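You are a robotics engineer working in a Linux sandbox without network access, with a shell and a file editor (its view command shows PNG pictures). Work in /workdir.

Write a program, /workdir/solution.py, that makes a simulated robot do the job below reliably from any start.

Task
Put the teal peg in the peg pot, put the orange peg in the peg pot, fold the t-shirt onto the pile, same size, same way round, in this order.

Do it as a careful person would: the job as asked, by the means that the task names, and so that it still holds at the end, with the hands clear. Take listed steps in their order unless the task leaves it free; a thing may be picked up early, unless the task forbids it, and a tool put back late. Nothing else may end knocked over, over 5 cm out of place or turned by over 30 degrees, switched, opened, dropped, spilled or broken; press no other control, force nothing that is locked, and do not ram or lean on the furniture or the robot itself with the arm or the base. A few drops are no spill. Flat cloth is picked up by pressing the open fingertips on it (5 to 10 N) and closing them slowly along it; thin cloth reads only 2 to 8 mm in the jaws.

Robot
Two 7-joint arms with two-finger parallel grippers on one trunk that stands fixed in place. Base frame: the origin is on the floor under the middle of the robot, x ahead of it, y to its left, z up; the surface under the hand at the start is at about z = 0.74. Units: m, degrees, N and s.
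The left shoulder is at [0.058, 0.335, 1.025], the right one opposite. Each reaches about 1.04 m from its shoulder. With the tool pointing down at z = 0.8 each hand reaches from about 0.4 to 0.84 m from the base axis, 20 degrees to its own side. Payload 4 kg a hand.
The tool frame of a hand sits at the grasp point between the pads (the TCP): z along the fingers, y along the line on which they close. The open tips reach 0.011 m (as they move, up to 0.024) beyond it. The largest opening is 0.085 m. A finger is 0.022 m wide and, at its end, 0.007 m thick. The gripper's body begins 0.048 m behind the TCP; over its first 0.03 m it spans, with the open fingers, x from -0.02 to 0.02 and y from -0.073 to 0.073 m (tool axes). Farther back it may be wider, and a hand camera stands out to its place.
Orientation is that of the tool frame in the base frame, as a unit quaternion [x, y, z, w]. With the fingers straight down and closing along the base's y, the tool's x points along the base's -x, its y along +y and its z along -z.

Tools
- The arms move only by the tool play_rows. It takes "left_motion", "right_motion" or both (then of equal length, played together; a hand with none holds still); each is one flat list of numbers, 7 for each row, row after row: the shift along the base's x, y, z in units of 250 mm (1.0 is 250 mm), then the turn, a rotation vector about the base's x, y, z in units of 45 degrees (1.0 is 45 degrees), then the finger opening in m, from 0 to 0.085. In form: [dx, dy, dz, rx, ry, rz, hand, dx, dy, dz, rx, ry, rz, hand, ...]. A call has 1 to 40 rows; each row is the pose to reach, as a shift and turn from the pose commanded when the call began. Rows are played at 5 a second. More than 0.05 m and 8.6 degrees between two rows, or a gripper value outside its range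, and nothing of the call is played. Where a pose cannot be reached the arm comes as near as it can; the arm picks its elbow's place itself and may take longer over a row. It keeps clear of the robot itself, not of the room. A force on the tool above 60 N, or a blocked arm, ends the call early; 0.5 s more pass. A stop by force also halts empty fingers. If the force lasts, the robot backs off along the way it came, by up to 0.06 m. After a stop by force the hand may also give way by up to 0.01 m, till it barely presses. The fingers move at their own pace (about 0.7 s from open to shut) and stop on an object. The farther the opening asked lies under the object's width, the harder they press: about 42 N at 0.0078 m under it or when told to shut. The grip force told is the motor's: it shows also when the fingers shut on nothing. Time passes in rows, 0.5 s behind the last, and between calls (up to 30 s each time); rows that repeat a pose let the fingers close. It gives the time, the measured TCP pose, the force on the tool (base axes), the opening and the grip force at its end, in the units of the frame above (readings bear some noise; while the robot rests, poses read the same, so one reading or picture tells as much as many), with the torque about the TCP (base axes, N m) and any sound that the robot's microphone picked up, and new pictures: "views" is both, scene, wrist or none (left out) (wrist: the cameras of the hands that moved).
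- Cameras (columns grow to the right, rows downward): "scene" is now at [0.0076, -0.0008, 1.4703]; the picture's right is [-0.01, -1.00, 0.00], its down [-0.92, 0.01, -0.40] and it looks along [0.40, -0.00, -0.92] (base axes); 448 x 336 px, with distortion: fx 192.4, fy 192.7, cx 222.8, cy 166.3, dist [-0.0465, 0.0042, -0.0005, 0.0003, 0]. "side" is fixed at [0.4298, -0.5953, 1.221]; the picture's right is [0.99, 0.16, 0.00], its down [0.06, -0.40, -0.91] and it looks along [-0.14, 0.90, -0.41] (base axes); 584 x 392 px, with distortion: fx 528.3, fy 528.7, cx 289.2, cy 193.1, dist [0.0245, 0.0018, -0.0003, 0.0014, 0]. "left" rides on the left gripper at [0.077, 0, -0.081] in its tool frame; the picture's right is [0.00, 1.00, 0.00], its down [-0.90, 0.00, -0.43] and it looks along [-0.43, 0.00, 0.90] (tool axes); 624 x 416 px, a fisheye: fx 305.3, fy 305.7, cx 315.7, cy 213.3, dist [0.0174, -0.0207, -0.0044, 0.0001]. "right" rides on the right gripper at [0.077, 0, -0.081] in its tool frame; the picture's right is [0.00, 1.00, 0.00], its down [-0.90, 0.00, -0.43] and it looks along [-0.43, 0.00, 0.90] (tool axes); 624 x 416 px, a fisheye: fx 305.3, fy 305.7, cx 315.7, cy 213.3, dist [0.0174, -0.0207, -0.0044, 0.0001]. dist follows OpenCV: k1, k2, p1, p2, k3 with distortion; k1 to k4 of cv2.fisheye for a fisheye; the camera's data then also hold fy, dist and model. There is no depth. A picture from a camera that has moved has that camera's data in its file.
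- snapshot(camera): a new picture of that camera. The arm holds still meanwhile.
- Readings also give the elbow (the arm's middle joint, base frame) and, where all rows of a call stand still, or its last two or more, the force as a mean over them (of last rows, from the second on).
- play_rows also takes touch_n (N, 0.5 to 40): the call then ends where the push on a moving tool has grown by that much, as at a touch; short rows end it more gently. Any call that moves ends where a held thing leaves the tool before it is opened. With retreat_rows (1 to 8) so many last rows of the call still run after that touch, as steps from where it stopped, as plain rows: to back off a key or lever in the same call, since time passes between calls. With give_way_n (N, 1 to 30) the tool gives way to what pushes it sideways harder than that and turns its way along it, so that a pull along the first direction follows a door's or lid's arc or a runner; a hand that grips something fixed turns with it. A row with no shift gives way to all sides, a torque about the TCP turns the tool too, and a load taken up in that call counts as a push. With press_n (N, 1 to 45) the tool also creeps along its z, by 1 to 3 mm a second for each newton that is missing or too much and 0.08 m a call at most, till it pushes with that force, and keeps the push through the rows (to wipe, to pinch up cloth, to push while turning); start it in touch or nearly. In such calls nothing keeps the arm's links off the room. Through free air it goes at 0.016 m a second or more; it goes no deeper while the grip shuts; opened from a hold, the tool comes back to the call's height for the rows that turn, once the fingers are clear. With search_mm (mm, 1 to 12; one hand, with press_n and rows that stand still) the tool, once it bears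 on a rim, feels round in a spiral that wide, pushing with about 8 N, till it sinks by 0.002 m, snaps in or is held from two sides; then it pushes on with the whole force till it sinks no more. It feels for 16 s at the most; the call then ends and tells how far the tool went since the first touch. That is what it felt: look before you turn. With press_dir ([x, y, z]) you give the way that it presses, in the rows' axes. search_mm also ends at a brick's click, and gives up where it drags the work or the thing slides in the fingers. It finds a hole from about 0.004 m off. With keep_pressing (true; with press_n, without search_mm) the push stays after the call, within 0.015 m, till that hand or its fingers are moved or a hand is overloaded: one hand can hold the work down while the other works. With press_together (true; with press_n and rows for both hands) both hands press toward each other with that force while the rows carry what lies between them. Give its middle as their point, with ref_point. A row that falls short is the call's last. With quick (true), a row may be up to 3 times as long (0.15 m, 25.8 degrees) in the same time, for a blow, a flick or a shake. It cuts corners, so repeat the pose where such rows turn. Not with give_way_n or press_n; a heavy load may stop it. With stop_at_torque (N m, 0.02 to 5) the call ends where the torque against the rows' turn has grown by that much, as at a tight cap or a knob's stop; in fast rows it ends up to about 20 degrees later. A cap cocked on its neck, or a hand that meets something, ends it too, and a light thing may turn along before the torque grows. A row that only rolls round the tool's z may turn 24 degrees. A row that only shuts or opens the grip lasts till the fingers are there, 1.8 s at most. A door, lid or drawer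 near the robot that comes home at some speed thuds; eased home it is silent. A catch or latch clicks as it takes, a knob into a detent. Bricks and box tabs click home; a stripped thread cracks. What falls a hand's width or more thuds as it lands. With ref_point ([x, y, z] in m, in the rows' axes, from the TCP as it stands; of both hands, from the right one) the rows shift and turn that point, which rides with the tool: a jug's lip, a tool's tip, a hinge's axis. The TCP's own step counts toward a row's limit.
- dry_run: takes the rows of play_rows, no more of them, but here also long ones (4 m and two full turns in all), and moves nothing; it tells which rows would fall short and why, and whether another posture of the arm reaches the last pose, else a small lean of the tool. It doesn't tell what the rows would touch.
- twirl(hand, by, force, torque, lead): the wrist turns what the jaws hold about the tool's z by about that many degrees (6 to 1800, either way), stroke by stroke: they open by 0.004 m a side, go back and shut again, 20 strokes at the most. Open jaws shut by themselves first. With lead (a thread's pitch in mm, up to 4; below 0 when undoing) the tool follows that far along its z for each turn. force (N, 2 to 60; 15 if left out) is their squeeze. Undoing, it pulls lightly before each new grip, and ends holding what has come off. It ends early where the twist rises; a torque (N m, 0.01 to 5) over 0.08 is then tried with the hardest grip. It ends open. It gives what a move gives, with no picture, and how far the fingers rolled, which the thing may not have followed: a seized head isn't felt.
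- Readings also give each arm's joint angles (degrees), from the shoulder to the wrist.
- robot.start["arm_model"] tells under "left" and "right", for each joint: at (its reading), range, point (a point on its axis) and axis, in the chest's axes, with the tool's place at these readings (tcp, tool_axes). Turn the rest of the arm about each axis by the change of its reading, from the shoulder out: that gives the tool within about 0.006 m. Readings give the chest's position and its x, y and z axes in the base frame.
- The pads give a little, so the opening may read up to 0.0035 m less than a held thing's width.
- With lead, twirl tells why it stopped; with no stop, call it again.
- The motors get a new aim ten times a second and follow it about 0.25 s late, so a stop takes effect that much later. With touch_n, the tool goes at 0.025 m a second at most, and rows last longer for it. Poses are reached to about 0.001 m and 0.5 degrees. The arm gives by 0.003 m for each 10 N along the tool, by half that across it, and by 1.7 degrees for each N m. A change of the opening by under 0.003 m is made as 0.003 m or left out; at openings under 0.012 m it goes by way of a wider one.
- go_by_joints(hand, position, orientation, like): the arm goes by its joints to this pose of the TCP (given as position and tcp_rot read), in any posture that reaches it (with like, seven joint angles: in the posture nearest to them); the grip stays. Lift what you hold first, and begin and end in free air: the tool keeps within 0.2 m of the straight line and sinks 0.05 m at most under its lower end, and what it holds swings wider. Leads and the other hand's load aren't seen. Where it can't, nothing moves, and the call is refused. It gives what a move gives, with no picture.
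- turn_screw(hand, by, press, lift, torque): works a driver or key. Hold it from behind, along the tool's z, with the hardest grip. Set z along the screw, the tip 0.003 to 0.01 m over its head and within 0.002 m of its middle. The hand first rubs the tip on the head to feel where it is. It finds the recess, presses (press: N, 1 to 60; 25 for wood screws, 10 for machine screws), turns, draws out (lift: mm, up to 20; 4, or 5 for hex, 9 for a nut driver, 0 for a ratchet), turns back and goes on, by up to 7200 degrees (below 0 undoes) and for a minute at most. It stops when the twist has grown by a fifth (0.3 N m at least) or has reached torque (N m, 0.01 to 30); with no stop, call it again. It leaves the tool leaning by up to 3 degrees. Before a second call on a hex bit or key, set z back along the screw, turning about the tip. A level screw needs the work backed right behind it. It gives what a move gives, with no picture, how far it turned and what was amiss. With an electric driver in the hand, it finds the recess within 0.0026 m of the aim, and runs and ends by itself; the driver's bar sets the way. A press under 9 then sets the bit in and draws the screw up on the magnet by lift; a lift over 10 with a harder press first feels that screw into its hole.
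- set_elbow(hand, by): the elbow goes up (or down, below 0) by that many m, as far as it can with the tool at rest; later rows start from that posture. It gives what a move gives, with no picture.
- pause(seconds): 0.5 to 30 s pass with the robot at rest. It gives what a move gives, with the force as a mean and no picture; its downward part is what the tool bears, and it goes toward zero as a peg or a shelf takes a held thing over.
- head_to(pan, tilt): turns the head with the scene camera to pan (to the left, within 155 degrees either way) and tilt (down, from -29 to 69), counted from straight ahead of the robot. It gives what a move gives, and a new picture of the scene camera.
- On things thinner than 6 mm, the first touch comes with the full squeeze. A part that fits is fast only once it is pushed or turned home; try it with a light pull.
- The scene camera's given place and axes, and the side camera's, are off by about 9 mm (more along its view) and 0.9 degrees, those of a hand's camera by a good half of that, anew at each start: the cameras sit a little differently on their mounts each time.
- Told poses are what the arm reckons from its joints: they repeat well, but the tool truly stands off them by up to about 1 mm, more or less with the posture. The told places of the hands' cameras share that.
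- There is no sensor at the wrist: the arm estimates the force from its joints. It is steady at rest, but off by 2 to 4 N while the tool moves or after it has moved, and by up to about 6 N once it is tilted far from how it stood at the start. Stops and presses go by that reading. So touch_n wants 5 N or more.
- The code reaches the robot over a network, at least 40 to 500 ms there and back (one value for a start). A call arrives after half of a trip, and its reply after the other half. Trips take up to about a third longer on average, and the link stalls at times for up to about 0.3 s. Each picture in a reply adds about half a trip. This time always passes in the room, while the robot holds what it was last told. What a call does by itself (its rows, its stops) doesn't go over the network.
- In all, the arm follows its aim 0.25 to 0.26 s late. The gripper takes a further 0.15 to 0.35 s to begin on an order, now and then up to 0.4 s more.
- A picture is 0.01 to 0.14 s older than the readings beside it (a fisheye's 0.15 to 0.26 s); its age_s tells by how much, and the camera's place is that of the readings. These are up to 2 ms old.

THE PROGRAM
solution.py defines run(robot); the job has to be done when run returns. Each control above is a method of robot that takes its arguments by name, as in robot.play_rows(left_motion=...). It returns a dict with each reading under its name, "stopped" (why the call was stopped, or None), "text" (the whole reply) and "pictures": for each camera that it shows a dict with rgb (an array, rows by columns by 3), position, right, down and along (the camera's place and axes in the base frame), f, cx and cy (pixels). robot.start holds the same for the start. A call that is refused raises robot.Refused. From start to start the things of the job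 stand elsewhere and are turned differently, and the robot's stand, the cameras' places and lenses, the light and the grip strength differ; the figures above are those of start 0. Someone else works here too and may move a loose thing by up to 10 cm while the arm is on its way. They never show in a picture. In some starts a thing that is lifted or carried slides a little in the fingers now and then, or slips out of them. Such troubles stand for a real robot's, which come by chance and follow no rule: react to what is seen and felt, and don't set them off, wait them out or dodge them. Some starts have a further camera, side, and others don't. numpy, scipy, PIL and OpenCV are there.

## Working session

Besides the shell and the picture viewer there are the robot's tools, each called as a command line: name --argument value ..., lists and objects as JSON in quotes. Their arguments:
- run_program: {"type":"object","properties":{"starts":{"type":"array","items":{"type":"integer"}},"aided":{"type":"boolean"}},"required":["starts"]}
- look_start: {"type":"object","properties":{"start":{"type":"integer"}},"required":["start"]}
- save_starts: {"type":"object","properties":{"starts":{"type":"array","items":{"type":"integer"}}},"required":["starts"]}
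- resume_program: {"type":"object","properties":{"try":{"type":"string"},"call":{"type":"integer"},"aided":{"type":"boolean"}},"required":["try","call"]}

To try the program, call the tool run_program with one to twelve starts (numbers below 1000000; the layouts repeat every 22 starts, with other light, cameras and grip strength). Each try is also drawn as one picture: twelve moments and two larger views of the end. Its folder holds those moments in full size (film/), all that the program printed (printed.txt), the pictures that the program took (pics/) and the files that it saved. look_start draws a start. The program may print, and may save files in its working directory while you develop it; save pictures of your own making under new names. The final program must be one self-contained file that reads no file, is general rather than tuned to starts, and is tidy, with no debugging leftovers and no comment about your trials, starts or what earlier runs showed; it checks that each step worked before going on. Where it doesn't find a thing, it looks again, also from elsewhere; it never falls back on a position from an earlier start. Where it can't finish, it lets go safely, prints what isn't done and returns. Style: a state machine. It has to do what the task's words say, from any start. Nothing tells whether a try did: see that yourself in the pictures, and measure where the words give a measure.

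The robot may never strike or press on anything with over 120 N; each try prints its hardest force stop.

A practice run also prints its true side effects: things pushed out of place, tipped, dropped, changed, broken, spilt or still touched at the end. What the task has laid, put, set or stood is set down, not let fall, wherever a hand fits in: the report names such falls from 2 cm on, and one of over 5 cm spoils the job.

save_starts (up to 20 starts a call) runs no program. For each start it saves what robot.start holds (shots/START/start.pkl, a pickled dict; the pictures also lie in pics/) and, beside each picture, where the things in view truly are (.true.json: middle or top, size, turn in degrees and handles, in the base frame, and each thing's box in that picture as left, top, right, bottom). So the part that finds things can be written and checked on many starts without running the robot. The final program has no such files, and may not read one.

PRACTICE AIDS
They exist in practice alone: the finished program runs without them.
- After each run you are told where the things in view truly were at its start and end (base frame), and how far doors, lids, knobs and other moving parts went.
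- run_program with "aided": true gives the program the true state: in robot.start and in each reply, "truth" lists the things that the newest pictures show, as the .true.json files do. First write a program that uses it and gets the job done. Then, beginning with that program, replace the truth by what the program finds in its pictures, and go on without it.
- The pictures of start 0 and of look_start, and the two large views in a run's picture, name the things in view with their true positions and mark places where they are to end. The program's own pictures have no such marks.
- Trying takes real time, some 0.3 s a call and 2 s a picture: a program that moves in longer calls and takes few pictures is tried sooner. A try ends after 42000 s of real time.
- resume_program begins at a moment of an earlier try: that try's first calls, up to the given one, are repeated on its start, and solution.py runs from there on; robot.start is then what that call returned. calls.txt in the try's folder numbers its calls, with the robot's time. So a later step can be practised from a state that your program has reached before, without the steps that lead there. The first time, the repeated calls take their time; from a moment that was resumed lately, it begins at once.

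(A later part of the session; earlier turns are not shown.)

```bash
cd /workdir; cat src/20_vision.py src/30_things.py
```

```text
# ---------------------------------------------------------------- pictures

TABLE = 0.74

# Colours by log(red / green) and log(blue / green), both counted from the table's wood.
COLOURS = {
    "wood": lambda r, b: (abs(r) < 0.075) & (abs(b) < 0.09),
    "yellow": lambda r, b: (b < -0.24) & (r > -0.2) & (r < 0.06 - 0.2 * b),
    "orange": lambda r, b: (b < -0.14) & (r > 0.08 - 0.25 * b) & (r < 0.32 - 0.6 * b),
    "red": lambda r, b: (r > 0.3) & (b > 0.1),
    "teal": lambda r, b: (r < -0.5) & (b > 0.12) & (b < 0.2 - 0.25 * r),
    "blue": lambda r, b: (r < -0.3) & (b > 0.42) & (r > -0.9),
    "slate": lambda r, b: (abs(r + 0.27) < 0.08) & (abs(b - 0.36) < 0.07),
}


@dataclass(frozen=True, eq=False)
class Frame:
    """Level axes: `ahead` points along the angle and `left` a quarter turn further."""
    origin: np.ndarray
    angle: float

    @property
    def ahead(self):
        return unit(self.angle)

    @property
    def left(self):
        return unit(self.angle + 90)

    def point(self, ahead, left):
        return self.origin + np.multiply.outer(ahead, self.ahead) + np.multiply.outer(left, self.left)

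    def local(self, points):
        return (np.asarray(points) - self.origin) @ np.array([self.ahead, self.left]).T


@dataclass(frozen=True, eq=False)
class Box:
    """A level rectangle, whose length lies along its frame."""
    frame: Frame
    length: float
    width: float

    @property
    def centre(self):
        return self.frame.origin

    def distance(self, points):
        """How far points lie outside it; below zero for those inside."""
        beyond = abs(self.frame.local(points)) - [self.length / 2, self.width / 2]
        return np.linalg.norm(np.maximum(beyond, 0), axis=-1) + np.minimum(beyond.max(axis=-1), 0)


class Outline:
    """The closed border of a patch in the base frame, as evenly spaced points."""
    SPACING = 0.001

    def __init__(self, points, hidden):
        ring = np.vstack([points, points[:1]])
        way = np.concatenate([[0], np.cumsum(np.linalg.norm(np.diff(ring, axis=0), axis=1))])
        steps = np.linspace(0, way[-1], max(8, int(way[-1] / self.SPACING)), endpoint=False)
        self.points = np.stack([np.interp(steps, way, ring[:, k]) for k in (0, 1)], -1)
        self.hidden = np.interp(steps, way[:-1], hidden) > 0.5
        self.polygon = self.points.astype(np.float32)
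        moments = cv2.moments(self.polygon * 1000)
        self.area = moments["m00"] / 1e6
        self.centre = np.array([moments["m10"], moments["m01"]]) / max(moments["m00"], 1e-9) / 1000

    def holds(self, point):
        return cv2.pointPolygonTest(self.polygon, (float(point[0]), float(point[1])), False) > 0

    def box(self, angle):
        """The box around it that lies along angle."""
        frame = Frame(self.centre, angle)
        local = frame.local(self.points)
        low, high = local.min(axis=0), local.max(axis=0)
        return Box(Frame(frame.point(*(low + high) / 2), angle), *(high - low))

    def tightest_box(self):
        angle = cv2.minAreaRect(self.polygon)[2]
        return max(self.box(angle), self.box(angle + 90), key=lambda box: box.length)

    def long_axis(self):
        moments = cv2.moments(cv2.convexHull(self.polygon * 1000))
        return math.degrees(math.atan2(2 * moments["mu11"], moments["mu20"] - moments["mu02"])) / 2


class Photo:
    """A picture and its camera.

    wood is about the tint in which this camera shows the table. offset corrects the
    camera's place, in the picture's axes. From the row that shows the point
    `fingertips` downward, a hand's picture counts as hidden.
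    """

    def __init__(self, picture, wood=np.zeros(2), offset=np.zeros(3), fingertips=None):
        self.data = picture
        self.axes = np.array([picture["right"], picture["down"], picture["along"]], float)
        self.position = np.array(picture["position"]) + offset @ self.axes
        self.rgb = cv2.GaussianBlur(picture["rgb"].astype(np.float32), (0, 0), 0.7)
        logs = np.log(self.rgb + 4)
        self.raw_tint = logs[..., [0, 2]] - logs[..., [1]]
        self.bright = self.rgb[..., 1] > 70
        for spread in (0.08, 0.06, 0.05):
            near = (np.linalg.norm(self.raw_tint - wood, axis=-1) < spread) & self.bright
            if near.sum() > 500:
                wood = np.median(self.raw_tint[near], axis=0)
        self.tint = np.moveaxis(self.raw_tint - wood, -1, 0)
        self.lit = self.rgb.max(axis=-1) > 40
        rows, columns = np.indices(self.lit.shape)
        self.clear = np.ones_like(self.lit)
        if fingertips is not None:
            self.clear = ((np.hypot(columns - picture["cx"], rows - picture["cy"]) < 1.03 * picture["f"])
                          & (rows < self.project(fingertips)[1] - 5))

    def project(self, points):
        """The pixels at which points of the base frame show."""
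        x, y, z = np.moveaxis((np.asarray(points, float) - self.position) @ self.axes.T, -1, 0)
        k = self.data["dist"]
        if self.data["model"] == "fisheye":
            radius = np.hypot(x, y) + 1e-12
            angle = np.minimum(np.arctan2(radius, z), 1.5)
            scale = angle * np.polyval([*k[::-1], 1], angle ** 2) / radius
            u, v = x * scale, y * scale
        else:
            x, y = x / np.maximum(z, 1e-3), y / np.maximum(z, 1e-3)
            square = np.minimum(x * x + y * y, 4.0)
            scale = np.polyval([k[4], k[1], k[0], 1], square)
            u = x * scale + 2 * k[2] * x * y + k[3] * (square + 2 * x * x)
            v = y * scale + 2 * k[3] * x * y + k[2] * (square + 2 * y * y)
        return np.stack([self.data["f"] * u + self.data["cx"], self.data["fy"] * v + self.data["cy"]], -1)

    def ground(self, pixels, height):
        """Where the lines of sight through pixels meet the level plane at that height."""
        data = self.data
        lens = np.array([[data["f"], 0, data["cx"]], [0, data["fy"], data["cy"]], [0, 0, 1]], float)
        undistort = cv2.fisheye.undistortPoints if data["model"] == "fisheye" else cv2.undistortPoints
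        flat = undistort(np.asarray(pixels, float).reshape(-1, 1, 2), lens, np.array(data["dist"], float))[:, 0]
        rays = np.column_stack([np.clip(flat, -10, 10), np.ones(len(flat))]) @ self.axes
        return self.position[:2] + rays[:, :2] * ((height - self.position[2]) / np.minimum(rays[:, 2:], -0.2))

    def mask(self, *colours):
        return self.lit & np.any([COLOURS[colour](*self.tint) for colour in colours], axis=0)

    def outlines(self, colour, height, join=3, trim=1):
        """The patches of a colour, laid on the level plane at that height; the largest first."""
        mask = cv2.morphologyEx((self.mask(colour) & self.clear).astype(np.uint8), cv2.MORPH_CLOSE, disc(join))
        mask = cv2.morphologyEx(mask, cv2.MORPH_OPEN, disc(trim))
        return trace(mask, self.clear, lambda pixels: self.ground(pixels, height))

    def sample(self, layer, points):
        pixels = self.project(points).astype(np.float32)
        return cv2.remap(layer.astype(np.float32), pixels[..., 0], pixels[..., 1], cv2.INTER_LINEAR)

    def shows(self, mask, points):
        return self.sample(mask, points) > 0.5

    def commonest_tint(self, points):
        tints = self.sample(self.raw_tint, points)[self.shows(self.bright, points)]
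        alike = np.linalg.norm(tints[:, None] - tints[::5], axis=-1) < 0.04
        return np.median(tints[alike[:, alike.sum(axis=0).argmax()]], axis=0)


def level_grid(centre, half, count, height):
    """A square of points about centre; the rows run along x."""
    steps = np.linspace(-half, half, count)
    x, y = np.meshgrid(centre[0] + steps, centre[1] + steps)
    return np.dstack([x, y, np.full_like(x, height)])


def trace(mask, clear, to_ground):
    """The outlines of a mask's patches; where they border on what isn't clear, they are hidden."""
    blind = cv2.dilate((~clear).astype(np.uint8), disc(5), borderType=cv2.BORDER_CONSTANT, borderValue=1)
    fine = cv2.resize(mask.astype(np.uint8) * 255, None, fx=3, fy=3, interpolation=cv2.INTER_LINEAR) > 100
    found = []
    for border in cv2.findContours(fine.astype(np.uint8), cv2.RETR_EXTERNAL, cv2.CHAIN_APPROX_NONE)[0]:
        if len(border) >= 16:
            columns, rows = border[:, 0].T
            cells = ndimage.gaussian_filter1d((border[:, 0] - 1) / 3, 2, axis=0, mode="wrap")
            found.append(Outline(to_ground(cells), blind[rows // 3, columns // 3]))
    return sorted(found, key=lambda outline: -outline.area)


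def disc(size):
    return cv2.getStructuringElement(cv2.MORPH_ELLIPSE, (size, size))


def mount_offset(picture, pose, opening):
    """How far a hand's camera sits from its told place, judged by the fingertips that it shows.

    Also gives how clearly the faintest edge of the fingertips stands out from what lies behind.
    """
    photo = Photo(picture)
    tip, front = tip_reach(opening), FINGER_WIDTH / 2
    edges = []
    for side in (1, -1):
        inner, outer = side * opening / 2, side * (opening / 2 + FINGER_THICKNESS)
        corners = np.array([[front, outer, tip - 0.008], [front, outer, tip], [front, inner, tip],
                            [-front, inner, tip], [-front, inner, tip - 0.015]])[::side]
        edges += [np.linspace(a, b, 8)[1:-1] for a, b in zip(corners, corners[1:])]
    points = pose.pos + pose.rot.apply(np.concatenate(edges)).reshape(len(edges), -1, 3)
    along = np.diff(photo.project(points[:, [0, -1]]), axis=1)
    outward = along[..., ::-1] * [-1, 1] / np.linalg.norm(along, axis=-1, keepdims=True)
    light = np.log(photo.rgb[..., 0] + 30)

    def contrast(offsets, gap):
        pixels = photo.project(points - (offsets @ photo.axes)[..., None, None, :])
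        outside, inside = (ndimage.map_coordinates(light, np.moveaxis((pixels + s * outward)[..., ::-1], -1, 0),
                                                   order=1, mode="nearest") for s in (gap, -gap))
        return np.clip(outside - inside, -0.4, 0.6).mean(axis=-1)

    best = np.zeros(3)
    for span, count, gap in ((0.016, 33, 3.0), (0.002, 11, 2.0), (0.0006, 7, 1.2)):
        steps = np.linspace(-span, span, count)
        offsets = best + np.stack(np.meshgrid(steps, steps, steps), -1).reshape(-1, 3)
        best = offsets[contrast(offsets, gap).mean(axis=-1).argmax()]
    return best, contrast(best, 3.0).min()


# ---------------------------------------------------------------- the things on the table

PEGS = ("teal", "orange")
CLOTH = TABLE + 0.004
NEAREST_WORK = 0.31
PEG_LENGTH, PEG_WIDTH, PEG_MIDDLE = 0.076, 0.022, TABLE + 0.013
POT_FLOOR, POT_RIM = TABLE + 0.010, TABLE + 0.046
MAT_TOP = TABLE + 0.006
PILE_SIDE, PILE_TOP = TABLE + 0.042, TABLE + 0.051
PILE_BOARD = 0.02


def find_table(photo):
    """The table's top; its frame looks from the front edge to the back."""
    patches = photo.outlines("wood", TABLE, join=3, trim=7)
    if not patches or patches[0].area < 0.25:
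        return None
    hull = cv2.convexHull(patches[0].polygon)[:, 0].astype(float)
    ring = cv2.approxPolyDP(hull.astype(np.float32), 0.012, True)[:, 0].astype(float)
    sides = [(a, b) for a, b in zip(ring, np.roll(ring, -1, axis=0))
             if unit(heading(b - a) + 90) @ a > 0]
    if not sides:
        return None
    a, b = max(sides, key=lambda side: np.linalg.norm(side[1] - side[0]))
    return patches[0].box(heading(b - a) + 90)


def patches_in(photo, colour, height, region, but=None, **shaping):
    """The patches of a colour whose middles lie in one box and well clear of another."""
    return [outline for outline in photo.outlines(colour, height, **shaping)
            if region.distance(outline.centre) < 0 and (but is None or but.distance(outline.centre) > 0.03)]


def spot(photo, colour, height, region, least_area, but=None):
    patches = patches_in(photo, colour, height, region, but)
    return patches[0] if patches and patches[0].area > least_area else None


def find_peg(photo, colour, table):
    for outline in patches_in(photo, colour, PEG_MIDDLE, table, join=7, trim=2):
        box = outline.box(outline.long_axis())
        if not outline.hidden.any() and abs(box.length - PEG_LENGTH) < 0.016 and 0.012 < box.width < 0.04:
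            return box
    return None


def find_pot(photo, table, pile):
    outline = spot(photo, "red", POT_RIM, table, 0.006, pile)
    return outline.tightest_box() if outline and not outline.hidden.any() else None


def find_mat(photo, table):
    patches = patches_in(photo, "slate", MAT_TOP, table, join=3, trim=5)
    return patches[0].tightest_box() if patches and patches[0].area > 0.004 else None


def find_pile(photo, table):
    """The pile's top shirt; its frame looks toward the collar, which lies away from the print."""
    outline = spot(photo, "blue", PILE_SIDE, table, 0.02)
    if outline is None or outline.hidden.any():
        return None
    box = outline.tightest_box()
    prints = [patch for patch in photo.outlines("red", PILE_TOP) if box.distance(patch.centre) < -0.02]
    if not prints:
        return None
    turn = 180 if box.frame.local(prints[0].centre)[0] > 0 else 0
    return Box(Frame(box.centre, wrap(box.frame.angle + turn)), box.length, box.width)


def find_shirt(photos, centre, height):
    """The outline of the yellow cloth about centre, from pictures that may each show a part of it."""
    cell, half = 0.0015, 260
    points = level_grid(centre, half * cell, 2 * half + 1, height)
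    clear = np.array([photo.shows(photo.clear, points) for photo in photos])
    yellow = np.array([photo.shows(photo.mask("yellow"), points) for photo in photos]) & clear
    mask = (yellow.any(axis=0) & (yellow | ~clear).all(axis=0)).astype(np.uint8)
    mask = cv2.morphologyEx(cv2.morphologyEx(mask, cv2.MORPH_CLOSE, disc(5)), cv2.MORPH_OPEN, disc(3))
    found = trace(mask, clear.any(axis=0), lambda cells: centre + (cells - half) * cell)
    return found[0] if found and found[0].area > 0.01 else None


def farthest_corners(outline, across):
    """Where to grip the two corners that lie farthest apart, best along `across`."""
    hull = cv2.convexHull(outline.polygon, returnPoints=False)[:, 0]
    points = outline.points[hull]
    inward = ndimage.uniform_filter1d(outline.points, 81, axis=0, mode="wrap")[hull] - points
    sharpness = np.linalg.norm(inward, axis=1)
    spans = points[:, None] - points
    score = np.linalg.norm(spans, axis=-1) + 0.15 * spans @ across + 0.7 * (sharpness[:, None] + sharpness)
    pair = np.unravel_index(score.argmax(), score.shape)
    return {hand: beside_corner(outline, hull[index], inward[index]) for hand, index in zip(HANDS, pair)}


def beside_corner(outline, index, inward):
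    """A frame on the straighter edge of a corner of the cloth, a little way from it, that looks into the cloth."""
    corner = outline.points[index]
    edges = [outline.points.take(index + way * np.arange(8, 80), axis=0, mode="wrap") for way in (1, -1)]
    edge = min(edges, key=lambda edge: np.linalg.svd(edge - edge.mean(axis=0), compute_uv=False)[1])[:50]
    line = Frame(edge.mean(axis=0), heading(edge[25:].mean(axis=0) - edge[:25].mean(axis=0)))
    return Frame(line.point(line.local(corner)[0] + 0.023, 0), line.angle + 90 * np.sign(line.left @ inward))


class Spread:
    """Cloth that lies spread out, measured in a frame that looks along it from its near end."""

    def __init__(self, outline, frame):
        self.outline = outline
        self.frame = Frame(frame.point(frame.local(outline.points)[:, 0].min(), 0), frame.angle)
        self.local = self.frame.local(outline.points)
        self.length, self.span = np.ptp(self.local, axis=0)

    def extreme(self, way, ahead=(-1, 1), left=(-1, 1)):
        """The point (ahead, left) that lies farthest along `way` within those bounds."""
        inside = ((self.local >= [ahead[0], left[0]]) & (self.local <= [ahead[1], left[1]])).all(axis=1)
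        return self.local[np.where(inside, self.local @ way, self.local @ way - 10).argmax()]

    def side(self, sign, ahead):
        """How far out the left (+1) or right (-1) edge lies at that distance from the near end."""
        return sign * self.extreme([0, sign], ahead=(ahead - 0.003, ahead + 0.003))[1]

    def end(self, sign, left):
        """Where the far (+1) or near (-1) end lies at that distance from the middle line."""
        return self.extreme([sign, 0], left=(left - 0.003, left + 0.003))[0]

    def centred(self, first, last):
        """Measured anew from the line midway between its sides, taken over that share of its length."""
        spread = self
        for _ in range(2):
            ahead = np.linspace(first, last, 15) * spread.length
            middle = [(spread.side(1, a) - spread.side(-1, a)) / 2 for a in ahead]
            slope = np.clip(stats.siegelslopes(middle, ahead)[0], -0.15, 0.15)
            offset = np.median(middle - slope * ahead)
            frame = Frame(spread.frame.point(0, offset), spread.frame.angle + math.degrees(math.atan(slope)))
            spread = Spread(self.outline, frame)
        return spread

    def neck(self):
        """How far to the left the collar lies, by the two corners with which it stands out from the near end."""
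        lefts = np.arange(-0.11, 0.11, 0.002)
        ends = [self.end(-1, left) for left in lefts]
        probes = np.array([0.022, 0.041, 0.045, 0.049, 0.066])

        def standing_out(middle):
            corners = []
            for sign in (1, -1):
                inside, *corner, outside = np.interp(middle + sign * probes, lefts, ends)
                corners.append((inside + outside) / 2 - min(corner))
            return (min(corners) + np.mean(corners)) / 2

        middle = max(np.arange(-0.04, 0.04, 0.001), key=standing_out)
        return middle if standing_out(middle) > 0.004 else 0.0

    def shoulder(self, sign, distance):
        """The frame that looks into the cloth from the left (+1) or right (-1) shoulder, that far from the neck."""
        neck = np.array([self.end(-1, self.neck()), self.neck()])
        spokes = self.local - neck
        spoke = spokes[(abs(np.linalg.norm(spokes, axis=1) - distance) + (sign * spokes[:, 1] < 0)).argmin()]
        return Frame(self.frame.point(*neck + spoke), self.frame.angle + heading(spoke) - sign * 83)

    def through_neck(self):
        """Measured anew from the line that runs from the collar through the middle of the body."""
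        neck, belly = self.frame.point(0, self.neck()), self.frame.point(0.8 * self.length, 0)
        return Spread(self.outline, Frame(neck, self.frame.angle + wrap(heading(belly - neck) - self.frame.angle)))

    def edge(self, sign, through, skew=0):
        """The frame that looks in from the left (+1) or right (-1) edge, along a line through a point."""
        turned = Spread(self.outline, Frame(through, self.frame.angle + skew))
        ahead = turned.frame.local(through)[0]
        return Frame(turned.frame.point(ahead, sign * turned.side(sign, ahead)), turned.frame.angle - 90 * sign)

    def width(self, first, last):
        ahead = np.linspace(first, last, 15) * self.length
        return np.median([self.side(1, a) + self.side(-1, a) for a in ahead])
```

```bash
cd /workdir; cat src/40_scene.py src/50_handling.py
```

```text
# ---------------------------------------------------------------- looking about

CAMERA = np.array([0.077, 0.0, -0.081])
CLEAR_SIGHT = np.array([-math.sin(math.radians(10)), 0.0, math.cos(math.radians(10))])


class Scene:
    """Looks for the things with the head and the hands, and keeps where they were last seen."""

    def __init__(self, robot, arms):
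        self.robot, self.arms = robot, arms
        under_hands = (arms.pose["left"].pos + arms.pose["right"].pos)[:2] / 2
        table = level_grid(under_hands + 0.15 * unit(heading(under_hands)), 0.28, 45, TABLE)
        self.wood = {camera: Photo(robot.start["pictures"][camera]).commonest_tint(table)
                     for camera in ("scene", *HANDS)}
        self.offset = both(lambda hand: np.zeros(3))
        self.clarity = both(lambda hand: 0.15)
        self.table = self.pot = self.mat = self.pile = None
        self.roughly = {}
        self.photos = []

    def photo(self, hand):
        """The hand's newest picture; its fingertips serve to correct the camera's place."""
        picture, pose = self.arms.reading["pictures"][hand], self.arms.measured(hand)
        opening = min(self.arms.width(hand), OPEN)
        if opening > 0.035 and self.clarity[hand] < 0.3:
            offset, clarity = mount_offset(picture, pose, opening)
            if clarity > self.clarity[hand]:
                self.offset[hand], self.clarity[hand] = offset, clarity
        fingertips = pose.pos + pose.rot.apply([FINGER_WIDTH / 2, 0, tip_reach(opening)])
        return Photo(picture, self.wood[hand], self.offset[hand], fingertips)

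    def viewpoint(self, hand, point, distance, yaw=None, grip=OPEN):
        """The pose whose camera has point in the middle of what the fingers leave clear."""
        yaw = self.arms.easy_yaw(hand, point) if yaw is None else yaw
        return self.arms.reaching(hand, point, yaw, grip, carried=CAMERA + distance * CLEAR_SIGHT)

    def look(self, poses):
        """Rises to these poses and gives their pictures."""
        arms = self.arms
        if not arms.move(arms.rising(poses, 0.92), poses, poses, views="wrist") and not arms.reading["pictures"]:
            arms.move({hand: arms.pose[hand] for hand in poses}, views="wrist")
        self.photos = [self.photo(hand) for hand in poses]
        return self.photos

    def head_photo(self, pan, tilt):
        return Photo(self.robot.head_to(pan=pan, tilt=tilt)["pictures"]["scene"], self.wood["scene"])

    def overview(self):
        """With the arms at rest, notes roughly where everything is."""
        self.arms.rest(*HANDS)
        self.table = self.table or find_table(Photo(self.robot.start["pictures"]["scene"], self.wood["scene"]))
        for pan in (heading(self.table.centre) if self.table else 0, 0, 40, -40):
            photo = self.head_photo(pan, 52)
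            table = find_table(photo)
            if table:
                break
        else:
            raise Stuck("no table is in sight")
        self.table = table
        pile = spot(photo, "blue", PILE_SIDE, table, 0.01)
        beside = pile and pile.tightest_box()
        found = {"pile": pile, "pot": spot(photo, "red", POT_RIM, table, 0.004, beside),
                 "mat": find_mat(photo, table), "shirt": spot(photo, "yellow", TABLE + 0.02, table, 0.01),
                 "teal": spot(photo, "teal", PEG_MIDDLE, table, 0.0001, beside),
                 "orange": spot(photo, "orange", PEG_MIDDLE, table, 0.0001, beside)}
        self.roughly.update({name: outline.centre for name, outline in found.items() if outline})

    def search(self, name, height, distance, find, hand=None, grip=OPEN):
        """Looks closely where a thing was last seen; failing that, with the head and by the other things."""
        for attempt in range(3):
            if attempt:
                self.overview()
            names = [name, "pot", "mat", "shirt"] if attempt or name not in self.roughly else [name]
            for place in [self.roughly[other] for other in dict.fromkeys(names) if other in self.roughly]:
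                thing = self.close_in(hand or self.arms.nearest(place), name, at(place, height), distance, find, grip)
                if thing:
                    return thing
        raise Stuck(f"the {name} can't be found")

    def close_in(self, hand, name, point, distance, find, grip=OPEN):
        """Finds a thing about point, if need be from higher up, and measures it from straight above."""
        self.arms.make_way_for(hand)
        farther = 0.0
        for _ in range(4):
            photo, = self.look({hand: self.viewpoint(hand, point, distance + farther, grip=grip)})
            thing = find(photo)
            if thing:
                self.roughly[name] = thing.centre
                if not farther and np.linalg.norm(thing.centre - point[:2]) < 0.3 * distance:
                    break
                point, farther = at(thing.centre, point[2]), 0.0
            elif farther:
                break
            else:
                farther = 0.14
        return thing

    def peg(self, colour, hand):
        return self.search(colour, PEG_MIDDLE, 0.24, lambda photo: find_peg(photo, colour, self.table), hand)

    def look_at_pot(self, hand=None, grip=OPEN):
        self.pot = self.search("pot", POT_RIM, 0.26, lambda photo: find_pot(photo, self.table, self.pile), hand, grip)

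    def pegs_in_pot(self):
        """Where the pegs that are in the pot lie, by their colours."""
        self.look_at_pot()
        found = {colour: spot(self.photos[0], colour, POT_FLOOR + 0.008, self.pot, 0.0002) for colour in PEGS}
        return {colour: outline.centre for colour, outline in found.items() if outline}

    def look_at_mat(self):
        """The mat under the pot is no obstacle, but a step that spoils a pinch."""
        place = self.roughly.get("mat", self.pot.centre)
        self.mat = self.close_in(self.arms.nearest(place), "mat", at(place, MAT_TOP), 0.36,
                                 lambda photo: find_mat(photo, self.table)) or self.pot

    def look_at_pile(self):
        self.pile = self.search("pile", PILE_TOP, 0.36, lambda photo: find_pile(photo, self.table))

    def heap(self):
        def find(photo):
            outline = find_shirt([photo], photo.ground([[photo.data["cx"], photo.data["cy"] * 0.6]], TABLE)[0], CLOTH)
            return outline if outline and not outline.hidden.any() else None
        return self.search("shirt", CLOTH, 0.36, find)

    def spread(self, frame, length):
        """The shirt that lies about `length` long in that frame; each hand looks at its own side of it."""
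        for farther in (0.0, 0.06, 0.06):
            centre = frame.point(length / 2, 0)
            photos = self.look(both(lambda hand: self.viewpoint(
                hand, at(frame.point(length / 2, SIDE[hand] * 0.135), CLOTH), 0.36 + farther,
                frame.angle + 180 + 90 * SIDE[hand])))
            outline = find_shirt(photos, centre, CLOTH) or self.heap()
            self.roughly["shirt"] = outline.centre
            if not outline.hidden.any():
                break
            frame = Frame(frame.origin + outline.centre - centre, frame.angle)
        return Spread(outline, frame)

    def print_shows(self, outline):
        """Whether the newest pictures show the print, which is on the shirt's front, within that outline."""
        return any(patch.area > 0.0001 and outline.holds(patch.centre)
                   for photo in self.photos for patch in photo.outlines("blue", CLOTH, trim=3))

    def on_pile(self):
        """The outline of the folded shirt, seen from above the pile."""
        hand = self.arms.nearest(self.pile.centre)
        self.arms.make_way_for(hand)
        photos = self.look({hand: self.viewpoint(hand, at(self.pile.centre, PILE_TOP), 0.38)})
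        return find_shirt(photos, self.pile.centre, PILE_TOP + 0.012)

    def level(self, point):
        """The height of what cloth lies on at point."""
        for box, top in ((self.pile, PILE_TOP), (self.mat, MAT_TOP)):
            if box and box.distance(point) < 0:
                return top
        return TABLE

    def lane(self, room):
        """The frame, looking away from the robot, that best leaves room for discs (ahead, left, radius)."""
        room = np.array([(ahead, share * left, radius)
                         for ahead, left, radius in room for share in np.linspace(-1, 1, 6)])
        ahead, left = np.meshgrid(np.arange(0.03, 0.3, 0.01) - self.table.length / 2, np.arange(-0.4, 0.4, 0.005))
        origins = self.table.frame.point(ahead.ravel(), left.ravel())
        lanes = []
        for turn in range(-15, 16, 3):
            angle = self.table.frame.angle + turn
            points = origins[:, None] + Frame(np.zeros(2), angle).point(room[:, 0], room[:, 1])
            gap = np.minimum(self.pot.distance(points), self.pile.distance(points) - PILE_BOARD) - room[:, 2]
            reach = np.max([np.linalg.norm(points - self.arms.shoulder[hand][:2], axis=-1) for hand in HANDS], axis=0)
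            cost = (400 * np.maximum(0.03 - gap, 0).max(axis=1) ** 2
                    + 2.0 * np.maximum(0.02 - self.mat.distance(points), 0).max(axis=1)
                    + 10 * np.maximum(self.table.distance(points) + 0.02, 0).max(axis=1)
                    + 10 * np.maximum(NEAREST_WORK - origins[:, 0], 0)
                    + reach.max(axis=1) + 0.006 * abs(turn))
            lanes.append((cost.min(), Frame(origins[cost.argmin()], angle)))
        return min(lanes, key=lambda lane: lane[0])[1]


# ---------------------------------------------------------------- handling

PEG_OPENING, PEG_TIPS = 0.036, TABLE + 0.008
PINCH_OPENING, PINCH_FORCE = 0.03, 8.0
SCOOP_OPENING, SCOOP_BITE, SCOOP_LEAN = 0.05, 0.04, 10
ANY_CLOTH, TWO_LAYERS, ALL_LAYERS = 0.0003, 0.0012, 0.005
HANDS_APART = 0.13


@dataclass(frozen=True, eq=False)
class Grip:
    """An open pose on cloth, and the way from there into the cloth.

    A scooping hand goes that way while it shuts, so that its inner finger stays in place.
    """
    pose: Pose
    inward: np.ndarray
    scoops: bool = False

    @property
    def taken(self):
        """The point of the cloth that will hang from the shut jaws."""
        return self.pose.tips[:2] + self.inward * self.pose.grip / 2

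    def shut(self, pose):
        """Where the hand ends that begins to shut at this pose."""
        if not self.scoops:
            return pose.but(grip=0.0)
        sink = abs(pose.rot.apply([0, pose.grip / 2, 0])[2]) - 0.001
        point = pose.tips + at(self.inward * pose.grip / 2, -sink)
        return Pose.bringing(TIPS, point, pose.yaw, pose.lean + self.inward * 12, 0.0)

    def deeper(self):
        return replace(self, pose=self.pose.but(grip=self.pose.grip + 0.005).moved(at(self.inward * 0.005, 0)))


class Handling:
    """What the hands do to pegs and cloth."""

    def __init__(self, arms, scene):
        self.arms, self.scene = arms, scene

    def holds_peg(self, hand):
        return self.arms.is_shut(hand) and 0.008 < self.arms.width(hand) < 0.028

    def take_peg(self, hand, peg):
        """Grips a peg across, where the fingers have most room beside the pot, and lifts it.

        Gives the peg's middle in the tool frame, or None if the hand is empty.
        """
        arms = self.arms
        finger = PEG_OPENING / 2 + 2 * FINGER_THICKNESS
        ahead, left = np.meshgrid([-FINGER_WIDTH / 2, 0, FINGER_WIDTH / 2], [-finger, finger])

        def merit(shift):
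            return min(self.scene.pot.distance(peg.frame.point(ahead + shift, left)).min(), 0.008) - 0.1 * abs(shift)

        point = at(peg.frame.point(max(np.linspace(-0.02, 0.02, 21), key=merit), 0), PEG_TIPS)
        outward = arms.easy_yaw(hand, point) + 25 * SIDE[hand]
        grip = arms.standing(hand, point, arms.yaw_closing(hand, point, peg.frame.angle + 90, outward), PEG_OPENING)
        if arms.move(arms.raised(0.1, {hand: grip}), arms.raised(0.03, {hand: grip})):
            if arms.move({hand: grip}, step=0.01, touch_n=12) or arms.pose[hand].pos[2] < grip.pos[2] + 0.003:
                arms.move({hand: grip.but(grip=0.0)})
        if not self.holds_peg(hand):
            self.let_go({hand: PEG_OPENING})
            return None
        middle = grip.rot.inv().apply(at(peg.centre, PEG_MIDDLE) - grip.pos)
        arms.move(arms.raised(0.1, {hand: arms.pose[hand]}))
        return middle if self.holds_peg(hand) else None

    def set_peg(self, hand, middle, taken):
        """Sets the held peg, whose middle is given in the tool frame, down in the freer half of the pot."""
        arms, pot = self.arms, self.scene.pot
        place = max((pot.frame.point(ahead, 0) for ahead in (0.02, -0.02)),
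                    key=lambda place: min([np.linalg.norm(place - other) for other in taken], default=0))
        yaw = arms.yaw_closing(hand, place, pot.frame.angle, arms.easy_yaw(hand, place))
        floor = arms.reaching(hand, at(place, POT_FLOOR + 0.008), yaw, 0.0, arms.pose[hand].lean, middle)
        if not (arms.move(arms.raised(0.09, {hand: floor}), arms.raised(0.05, {hand: floor})) and self.holds_peg(hand)):
            return False
        arms.move({hand: floor.moved(UP * -0.008)}, step=0.01, touch_n=8)
        if arms.pose[hand].pos[2] > floor.pos[2] + 0.025:
            arms.move(arms.raised(0.09, {hand: floor}))
            return False
        self.let_go({hand: arms.width(hand) + 0.009})
        return True

    def let_go(self, openings):
        opened = {hand: self.arms.pose[hand].but(grip=opening) for hand, opening in openings.items()}
        self.arms.move(opened)
        self.arms.move(self.arms.raised(0.1, opened))

    def put_down(self):
        """Lowers whatever the hands still hold till it lies, and lets go of it."""
        arms = self.arms
        shut = {hand: pose for hand, pose in arms.pose.items() if arms.is_shut(hand)}
        if shut:
            arms.move({hand: pose.moved(UP * min(self.scene.level(pose.tips[:2]) + 0.01 - pose.tips[2], 0))
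                       for hand, pose in shut.items()}, touch_n=10)
            self.let_go({hand: PEG_OPENING for hand in shut})

    def holds_cloth(self, hand, least=ANY_CLOTH):
        return self.arms.is_shut(hand) and self.arms.width(hand) > least

    def at_edge(self, hand, edge, bite, like=None, lean=UPRIGHT, opening=PINCH_OPENING):
        """The grip that closes across an edge; `edge` is a frame on it that looks into the cloth."""
        point = edge.point(bite - opening / 2, 0)
        yaw = self.arms.yaw_closing(hand, point, edge.angle, like)
        pose = self.arms.standing(hand, at(point, self.scene.level(edge.origin) - 0.001), yaw, opening, lean)
        return Grip(pose, edge.ahead)

    def around_edge(self, hand, edge, level):
        """The grip that takes all layers of a thick edge; it leans so that its outer finger is the lower."""
        point = edge.point(SCOOP_BITE - SCOOP_OPENING / 2, 0)
        yaw = self.arms.yaw_closing(hand, point, edge.angle)
        corners = [[x * FINGER_WIDTH / 2, y * (SCOOP_OPENING / 2 + FINGER_THICKNESS), tip_reach(SCOOP_OPENING)]
                   for x in (-1, 1) for y in (-1, 1)]
        for sideways in sorted(range(-50, 51, 2), key=abs):
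            pose = Pose(at(point, level), yaw, edge.ahead * SCOOP_LEAN + edge.left * sideways, SCOOP_OPENING)
            tips = pose.rot.apply(corners)
            grip = Grip(pose.moved(at(-tips.mean(axis=0), -tips[:, 2].min() - 0.001)), edge.ahead, scoops=True)
            if self.arms.reaches(hand, grip.pose) and self.arms.reaches(hand, grip.shut(grip.pose)):
                return grip
        raise Stuck(f"the {hand} hand can't reach {np.round(point, 2)}")

    def has_room(self, grips):
        """Whether the hands stay clear of each other, and their fingers of the pot."""
        poses = [grip.pose for grip in grips.values()]
        bodies = [pose.tips - np.outer([0.08, 0.2, 0.33], pose.fingers) for pose in poses]
        if len(bodies) > 1 and np.linalg.norm(bodies[0][:, None] - bodies[1], axis=-1).min() < HANDS_APART:
            return False
        fingers = [pose.tips + pose.rot.apply([x * FINGER_WIDTH / 2, y * (pose.grip / 2 + 0.02), -z * 0.045])
                   for pose in poses for x in (-1, 1) for y in (-1, 0, 1) for z in (0, 1)]
        return self.scene.pot.distance(np.array(fingers)[:, :2]).min() > 0.002

    def pinch(self, grips, approach=0.11, least=TWO_LAYERS):
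        """Presses the open fingertips on the cloth and shuts them; a hand that gets too little tries farther in.

        Gives the grips as they were made.
        """
        arms, grips = self.arms, dict(grips)
        poses = {hand: grip.pose for hand, grip in grips.items()}
        if not (self.has_room(grips) and arms.move(arms.raised(approach, poses), arms.raised(0.03, poses))):
            raise Slipped
        idle = {hand: arms.push(hand) for hand in poses}
        for _ in range(3):
            arms.move(arms.raised(0.006, poses), poses)
            pressing = {hand: pose.moved(UP * 0.0003 * max(arms.push(hand) - idle[hand] - PINCH_FORCE, -6))
                        for hand, pose in poses.items()}
            shut = {hand: grips[hand].shut(pose) for hand, pose in pressing.items()}
            settling = [shut, shut] if any(grip.scoops for grip in grips.values()) else []
            arms.move(pressing, shut, *settling, step=0.005)
            empty = [hand for hand in poses if not self.holds_cloth(hand, least)]
            if not empty:
                return grips
            grips.update({hand: grips[hand].deeper() for hand in empty})
            poses = {hand: grips[hand].pose for hand in empty}
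            arms.move({hand: arms.pose[hand].moved(UP * 0.008) for hand in empty}, arms.raised(0.015, poses))
        self.let_go({hand: PINCH_OPENING for hand in grips})
        raise Slipped

    def carry(self, *stations, step=0.045):
        """Takes pinched cloth through stations, and checks that it is still held at the last."""
        if not (self.arms.move(*stations, step=step) and all(self.holds_cloth(hand) for hand in stations[-1])):
            raise Slipped

    def swing(self, ends, height):
        """Folds: takes pinched edges over in flat arcs, which leave the cloth slack, to these poses."""
        def on_arc(hand, phase):
            start, end = self.arms.pose[hand], ends[hand]
            pose = start.toward(end, (1 - math.cos(phase)) / 2)
            rise = height * np.linalg.norm(end.tips - start.tips) / 2 * math.sin(phase)
            return self.arms.reaching(hand, pose.tips + UP * rise, pose.yaw, 0.0, pose.lean)

        phases = np.linspace(0, math.pi, 7)[1:-1]
        self.carry(*[{hand: on_arc(hand, phase) for hand in ends} for phase in phases], ends, step=0.04)

    def release(self, sweeps):
        """Opens, and sweeps the edges that stood up in the jaws flat by these level shifts."""
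        opened, swept = {}, {}
        for hand, sweep in sweeps.items():
            pose = self.arms.pose[hand].but(grip=PINCH_OPENING)
            opened[hand] = pose = pose.moved(UP * abs(pose.rot.apply([0, pose.grip / 2, 0])[2]))
            swept[hand] = self.arms.reaching(hand, pose.tips + sweep, pose.yaw, pose.grip, pose.lean)
        self.arms.move(opened, swept, self.arms.raised(0.05, swept))
```

```bash
cd /workdir; cat src/55_folding.py src/57_stacking.py
```

```text
# ---------------------------------------------------------------- folding

SHIRT_LENGTH, CUFF_SPAN = 0.435, 0.445
# How much cloth the round edge of a fold takes up.
HEM_ROUNDING, CUFF_ROUNDING, END_ROUNDING = 0.007, 0.010, 0.015
# How far the sides of the folded shirt fan out once it is folded across.
FANNING = 0.007
# Jaws that read less than THIN hold only the very edge, and have that much farther to go.
THIN, THIN_ALLOWANCE = 0.0026, 0.008
# The room that the cloth and the hands need about a lane, as discs (ahead, to either side, radius).
ROOM_FACE_UP = [(0.03, 0.15, 0.05), (0.1, 0.16, 0.0), (0.17, 0.21, 0.03), (0.23, 0.21, 0.01), (0.28, 0.2, 0.0)]
ROOM_FACE_DOWN = [(0.0, 0.07, 0.0), (0.05, 0.15, 0.0), (0.12, 0.21, 0.04), (0.2, 0.17, 0.0), (0.27, 0.16, 0.0),
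                  (0.34, 0.16, 0.0), (0.42, 0.16, 0.04)]


class Folding:
    """The two-handed moves that make a heap into a folded t-shirt.

    A lane is a frame on the table that looks away from the robot; the shirt is laid along it.
    """

    def __init__(self, handling):
        self.handling, self.arms, self.scene = handling, handling.arms, handling.scene

    def along(self, lane, grips, *way):
        """Stations over a lane, at points (ahead, to either side, height), with the jaws closing along it."""
        def pose(hand, ahead, aside, height):
            yaw = grips[hand].pose.yaw
            point = at(lane.point(ahead, SIDE[hand] * aside), TABLE + height)
            return self.arms.reaching(hand, point, yaw + wrap(lane.angle + 90 - yaw, 180), 0.0)

        return [{hand: pose(hand, *point) for hand in HANDS} for point in way]

    def lay_by_cuffs(self, heap, lane):
        """Lifts the heap by the cuffs, which stick out of it, and lays it with its hem toward the robot."""
        arms, handling, table = self.arms, self.handling, self.scene.table.frame
        cuffs = farthest_corners(heap, table.left)

        def grip(hand, twist):
            point = cuffs[hand].point(0.012, 0)
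            yaw = arms.yaw_closing(hand, point, cuffs[hand].angle + 90 + twist, table.angle + 200 + 90 * SIDE[hand])
            return Grip(arms.standing(hand, at(point, self.scene.level(point) + 0.0005), yaw, 0.04), cuffs[hand].ahead)

        for twists in sorted(product(range(-60, 61, 20), repeat=2), key=np.linalg.norm):
            grips = {hand: grip(hand, twist) for hand, twist in zip(HANDS, twists)}
            if handling.has_room(grips):
                break
        half = CUFF_SPAN / 2 - 0.011
        hanging = self.along(lane, grips, (0.05, 0.17, 0.336), (-0.02, half, 0.346))
        laying = self.along(lane, grips, (0.27, half, 0.11), (0.26, half - 0.02, 0.012))
        handling.pinch(grips, approach=0.2)
        handling.carry(*hanging)
        handling.carry(*laying, step=0.04)
        handling.let_go(both(lambda hand: PINCH_OPENING))

    def lay_by_hem(self, shirt, lane):
        """Hangs the shirt from the corners of its hem and draws it out, face down and collar toward the robot."""
        arms, handling, bite = self.arms, self.handling, 0.034
        left, right = (shirt.frame.point(*shirt.extreme([-1.5, SIDE[hand]], ahead=(0, 0.08))) for hand in HANDS)
        shirt = Spread(shirt.outline, Frame((left + right) / 2, heading(left - right) - 90))

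        def grip(hand):
            side = SIDE[hand]
            end = shirt.end(-1, side * (np.linalg.norm(left - right) / 2 - 0.015))
            edge = Frame(shirt.frame.point(end, side * (shirt.side(side, end + 0.025) - 0.009)), shirt.frame.angle)
            return handling.at_edge(hand, edge, bite, shirt.frame.angle + 90)

        grips = handling.pinch(both(grip))
        half = np.linalg.norm(grips["left"].taken - grips["right"].taken) / 2 + 0.004
        end = SHIRT_LENGTH - bite + 0.012
        lifted = {hand: arms.reaching(hand, pose.tips + at(shirt.frame.ahead * 0.04, 0.2), pose.yaw, 0.0)
                  for hand, pose in arms.pose.items()}
        handling.carry(lifted, *self.along(lane, grips, (0.04, half, 0.42), (-0.03, half, end + 0.025)))
        handling.carry(*self.along(lane, grips, (end - 0.22, half, 0.23), (end - 0.03, half, 0.03), (end, half, 0.008)))
        handling.release(both(lambda hand: at(lane.ahead * 0.03, 0)))

    def lay_by_shoulders(self, shirt, lane):
        """Hangs the shirt from its shoulders and draws it out once more, still face down."""
        handling, half, bite = self.handling, 0.13, 0.024
        grips = handling.pinch(both(lambda hand: handling.at_edge(
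            hand, shirt.shoulder(SIDE[hand], half + 0.004), bite, shirt.frame.angle + 90)))
        end = 0.035 + bite
        hang = SHIRT_LENGTH - end + 0.025
        handling.carry(*self.along(lane, grips, (0.15, half, 0.22), (0.36, half, hang), (0.5, half, hang + 0.01)))
        handling.carry(*self.along(lane, grips, (end + 0.215, half, 0.22), (end + 0.025, half, 0.03),
                                   (end, half, 0.008)))
        handling.release(both(lambda hand: at(lane.ahead * -0.02, 0.008)))

    def fold_side(self, shirt, own, line, cuff_height):
        """Folds the side of the hand `own` in, about a line that far from the middle.

        That hand takes the hem's corner, and the other one reaches across for the cuff.
        """
        arms, handling, frame = self.arms, self.handling, shirt.frame
        side, across = SIDE[own], OTHER[own]

        def edge(ahead, turn):
            return Frame(frame.point(ahead, side * shirt.side(side, ahead)), frame.angle - side * turn)

        def mirrored(hand, grip, rounding, stretch):
            ahead, left = frame.local(grip.taken)
            out = min(2 * (line + rounding) - side * left, side * left) - THIN_ALLOWANCE * (arms.width(hand) < THIN)
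            return frame.point(ahead + stretch, side * out)

        sleeve = shirt.extreme([-0.2, side], ahead=(0.08, 0.14))[0] - 0.015
        cuff_edge, hem_edge = edge(sleeve, 50), edge(shirt.extreme([1, side])[0] - 0.025, 90)
        along_arm = unit(arms.bearing(across, cuff_edge.origin))
        leaning = handling.at_edge(across, cuff_edge, 0.027, lean=36 * along_arm).pose
        arms.make_way_for(across)
        cuff = handling.pinch({across: handling.at_edge(across, cuff_edge, 0.028, leaning.yaw)})[across]
        arms.move({across: arms.reaching(across, arms.pose[across].tips + UP * 0.012, leaning.yaw, 0.0, leaning.lean)})
        hem = handling.pinch({own: handling.at_edge(own, hem_edge, 0.026, lean=20 * frame.ahead)}, approach=0.2)[own]
        hem_end = at(mirrored(own, hem, HEM_ROUNDING, 0.005), TABLE + 0.01)
        cuff_end = at(mirrored(across, cuff, CUFF_ROUNDING, -0.005), TABLE + cuff_height)
        handling.swing({own: arms.reaching(own, hem_end, hem.pose.yaw, 0.0, hem.pose.lean),
                        across: arms.reaching(across, cuff_end, leaning.yaw - side * 60, 0.0, leaning.lean * 0.3)}, 0.6)
        handling.release({own: at(-side * frame.left * 0.04, 0), across: at(-side * frame.left * 0.03, 0)})
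        home = at(frame.point(sleeve, -side * 0.1), TABLE + 0.1)
        arms.move({across: arms.reaching(across, home, leaning.yaw, PINCH_OPENING, leaning.lean / 2),
                   **arms.rising([own], 0.92)})

    def fold_across(self, shirt, length):
        """Folds the collar's half over the hem's half, to that length."""
        handling, frame = self.handling, shirt.frame
        yaw = frame.angle + (270 if frame.origin @ frame.left > 0 else 90)

        def grip(hand):
            left = SIDE[hand] * 0.069
            edge = Frame(frame.point(shirt.end(-1, left), left), frame.angle)
            return handling.at_edge(hand, edge, 0.036, yaw, -SIDE[hand] * 12 * frame.left, opening=0.04)

        def folded(hand, grip):
            ahead, left = frame.local(grip.taken)
            point = at(frame.point(2 * (length + END_ROUNDING) - ahead, left), TABLE + 0.022)
            return self.arms.reaching(hand, point, grip.pose.yaw, 0.0, grip.pose.lean)

        grips = handling.pinch(both(grip))
        handling.swing({hand: folded(hand, grip) for hand, grip in grips.items()}, 0.55)
        handling.release(both(lambda hand: at(frame.ahead * 0.05, 0)))


# ---------------------------------------------------------------- stacking

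CARRY_HEIGHT, LANDING_HEIGHTS = 0.12, (0.066, 0.03, 0.01)
CARRY_LEAN, MOST_LEAN = 35, 72
# Held on a slanting line, the shirt's ends droop less and land flatter.
BEST_SKEW, MOST_SKEW = 20, 30
EDGE_SWEEP, LONGEST_PULL = 0.06, 0.13


class Transfer:
    """A way to carry the folded shirt onto the pile between both hands.

    The hands hold it on a line through its middle, which is turned from straight across
    by `skew` degrees. Where the hand `behind` can't reach far enough, the shirt is set down
    short by `shortfall` along that line, and the other hand pulls it the rest of the way.
    """

    def __init__(self, handling, shirt, skew):
        self.arms, self.shirt, self.skew = handling.arms, shirt, skew
        pile = handling.scene.pile.frame
        self.goal = Frame(pile.point(-shirt.length / 2, 0), pile.angle)
        self.behind = OTHER[self.arms.nearest(pile.origin)]
        self.grips = self.held = None
        self.shortfall = math.inf
        with suppress(Stuck):
            middle = shirt.frame.point(handling.scene.pile.length / 2, 0)
            self.grips = both(lambda hand: handling.around_edge(hand, shirt.edge(SIDE[hand], middle, skew), TABLE))
            self.plan({hand: grip.shut(grip.pose) for hand, grip in self.grips.items()})

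    def plan(self, held):
        """Finds the least shortfall for hands that hold the shirt at these poses."""
        self.held = held
        self.shortfall = next(filter(self.within_reach, np.arange(0, LONGEST_PULL + 0.03, 0.004)), self.shortfall)

    def within_reach(self, shortfall):
        with suppress(Stuck):
            leans = [np.linalg.norm(pose.lean) for station in self.landing(shortfall) for pose in station.values()]
            return max(leans) < MOST_LEAN
        return False

    def outward(self, hand, place=None):
        """The way from the shirt's middle to a hand."""
        return SIDE[hand] * unit((place or self.goal).angle + 90 + self.skew)

    def short_of_goal(self, shortfall):
        return Frame(self.goal.origin + shortfall * self.outward(self.behind), self.goal.angle)

    def holding(self, place, height):
        """The poses that have the shirt in that frame, so high over the pile's top."""
        def pose(hand):
            frame, held = self.shirt.frame, self.held[hand]
            point = at(place.point(*frame.local(held.tips[:2])), PILE_TOP + height)
            lean = -self.outward(hand, place) * CARRY_LEAN
            return self.arms.reaching(hand, point, held.yaw + place.angle - frame.angle, 0.0, lean)

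        return both(pose)

    def flight(self):
        start, end = self.shirt.frame, self.short_of_goal(self.shortfall)
        places = map(Frame, np.linspace(start.origin, end.origin, 5), np.linspace(start.angle, end.angle, 5))
        return [self.holding(place, CARRY_HEIGHT) for place in places]

    def landing(self, shortfall):
        return [self.holding(self.short_of_goal(shortfall), height) for height in LANDING_HEIGHTS]


class Stacking:
    """The moves that bring the folded shirt onto the pile."""

    def __init__(self, handling):
        self.handling, self.arms = handling, handling.arms

    def carry_over(self, shirt, most_skew):
        """Takes the shirt by both its sides and carries it, level, onto the pile."""
        handling = self.handling
        transfers = [Transfer(handling, shirt, skew) for skew in range(most_skew, -most_skew - 1, -10)]
        transfer = min(transfers, key=lambda way: way.shortfall + 0.0005 * abs(abs(way.skew) - BEST_SKEW))
        if transfer.shortfall > LONGEST_PULL:
            raise Stuck("the hands can't both reach the pile")
        handling.pinch(transfer.grips, least=ALL_LAYERS)
        transfer.plan(dict(self.arms.pose))
        handling.carry(*transfer.flight(), step=0.035)
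        handling.carry(*transfer.landing(transfer.shortfall), step=0.02)
        sweeps = both(lambda hand: at(transfer.outward(hand) * EDGE_SWEEP, 0))
        if transfer.shortfall > 0.006:
            handling.release({transfer.behind: sweeps[transfer.behind]})
            self.pull(OTHER[transfer.behind], -transfer.shortfall * transfer.outward(transfer.behind))
        else:
            handling.release(sweeps)

    def shift(self, outline, shift):
        """Moves the shirt that lies on the pile, by the edge that looks the way it has to go."""
        edge = Spread(outline, Frame(outline.centre, heading(shift) - 90)).edge(1, outline.centre)
        hand = self.arms.nearest(edge.origin)
        self.arms.make_way_for(hand)
        self.handling.pinch({hand: self.handling.around_edge(hand, edge, PILE_TOP + 0.003)}, least=ALL_LAYERS)
        self.pull(hand, shift)

    def pull(self, hand, shift):
        """Draws the shirt over the pile by the held edge, which is lifted to make up for the cloth's give."""
        held, way = self.arms.pose[hand], unit(heading(shift))
        lift = 0.025 + 0.5 * min(np.linalg.norm(shift), 0.05)

        def station(share, height):
            point = at(held.tips[:2] + shift * share, PILE_TOP + height)
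            return {hand: self.arms.reaching(hand, point, held.yaw, 0.0, -way * CARRY_LEAN)}

        self.handling.carry(station(0.2, lift), station(0.8, lift), station(1.0, 0.01), step=0.02)
        self.handling.release({hand: at(way * EDGE_SWEEP, 0)})
```

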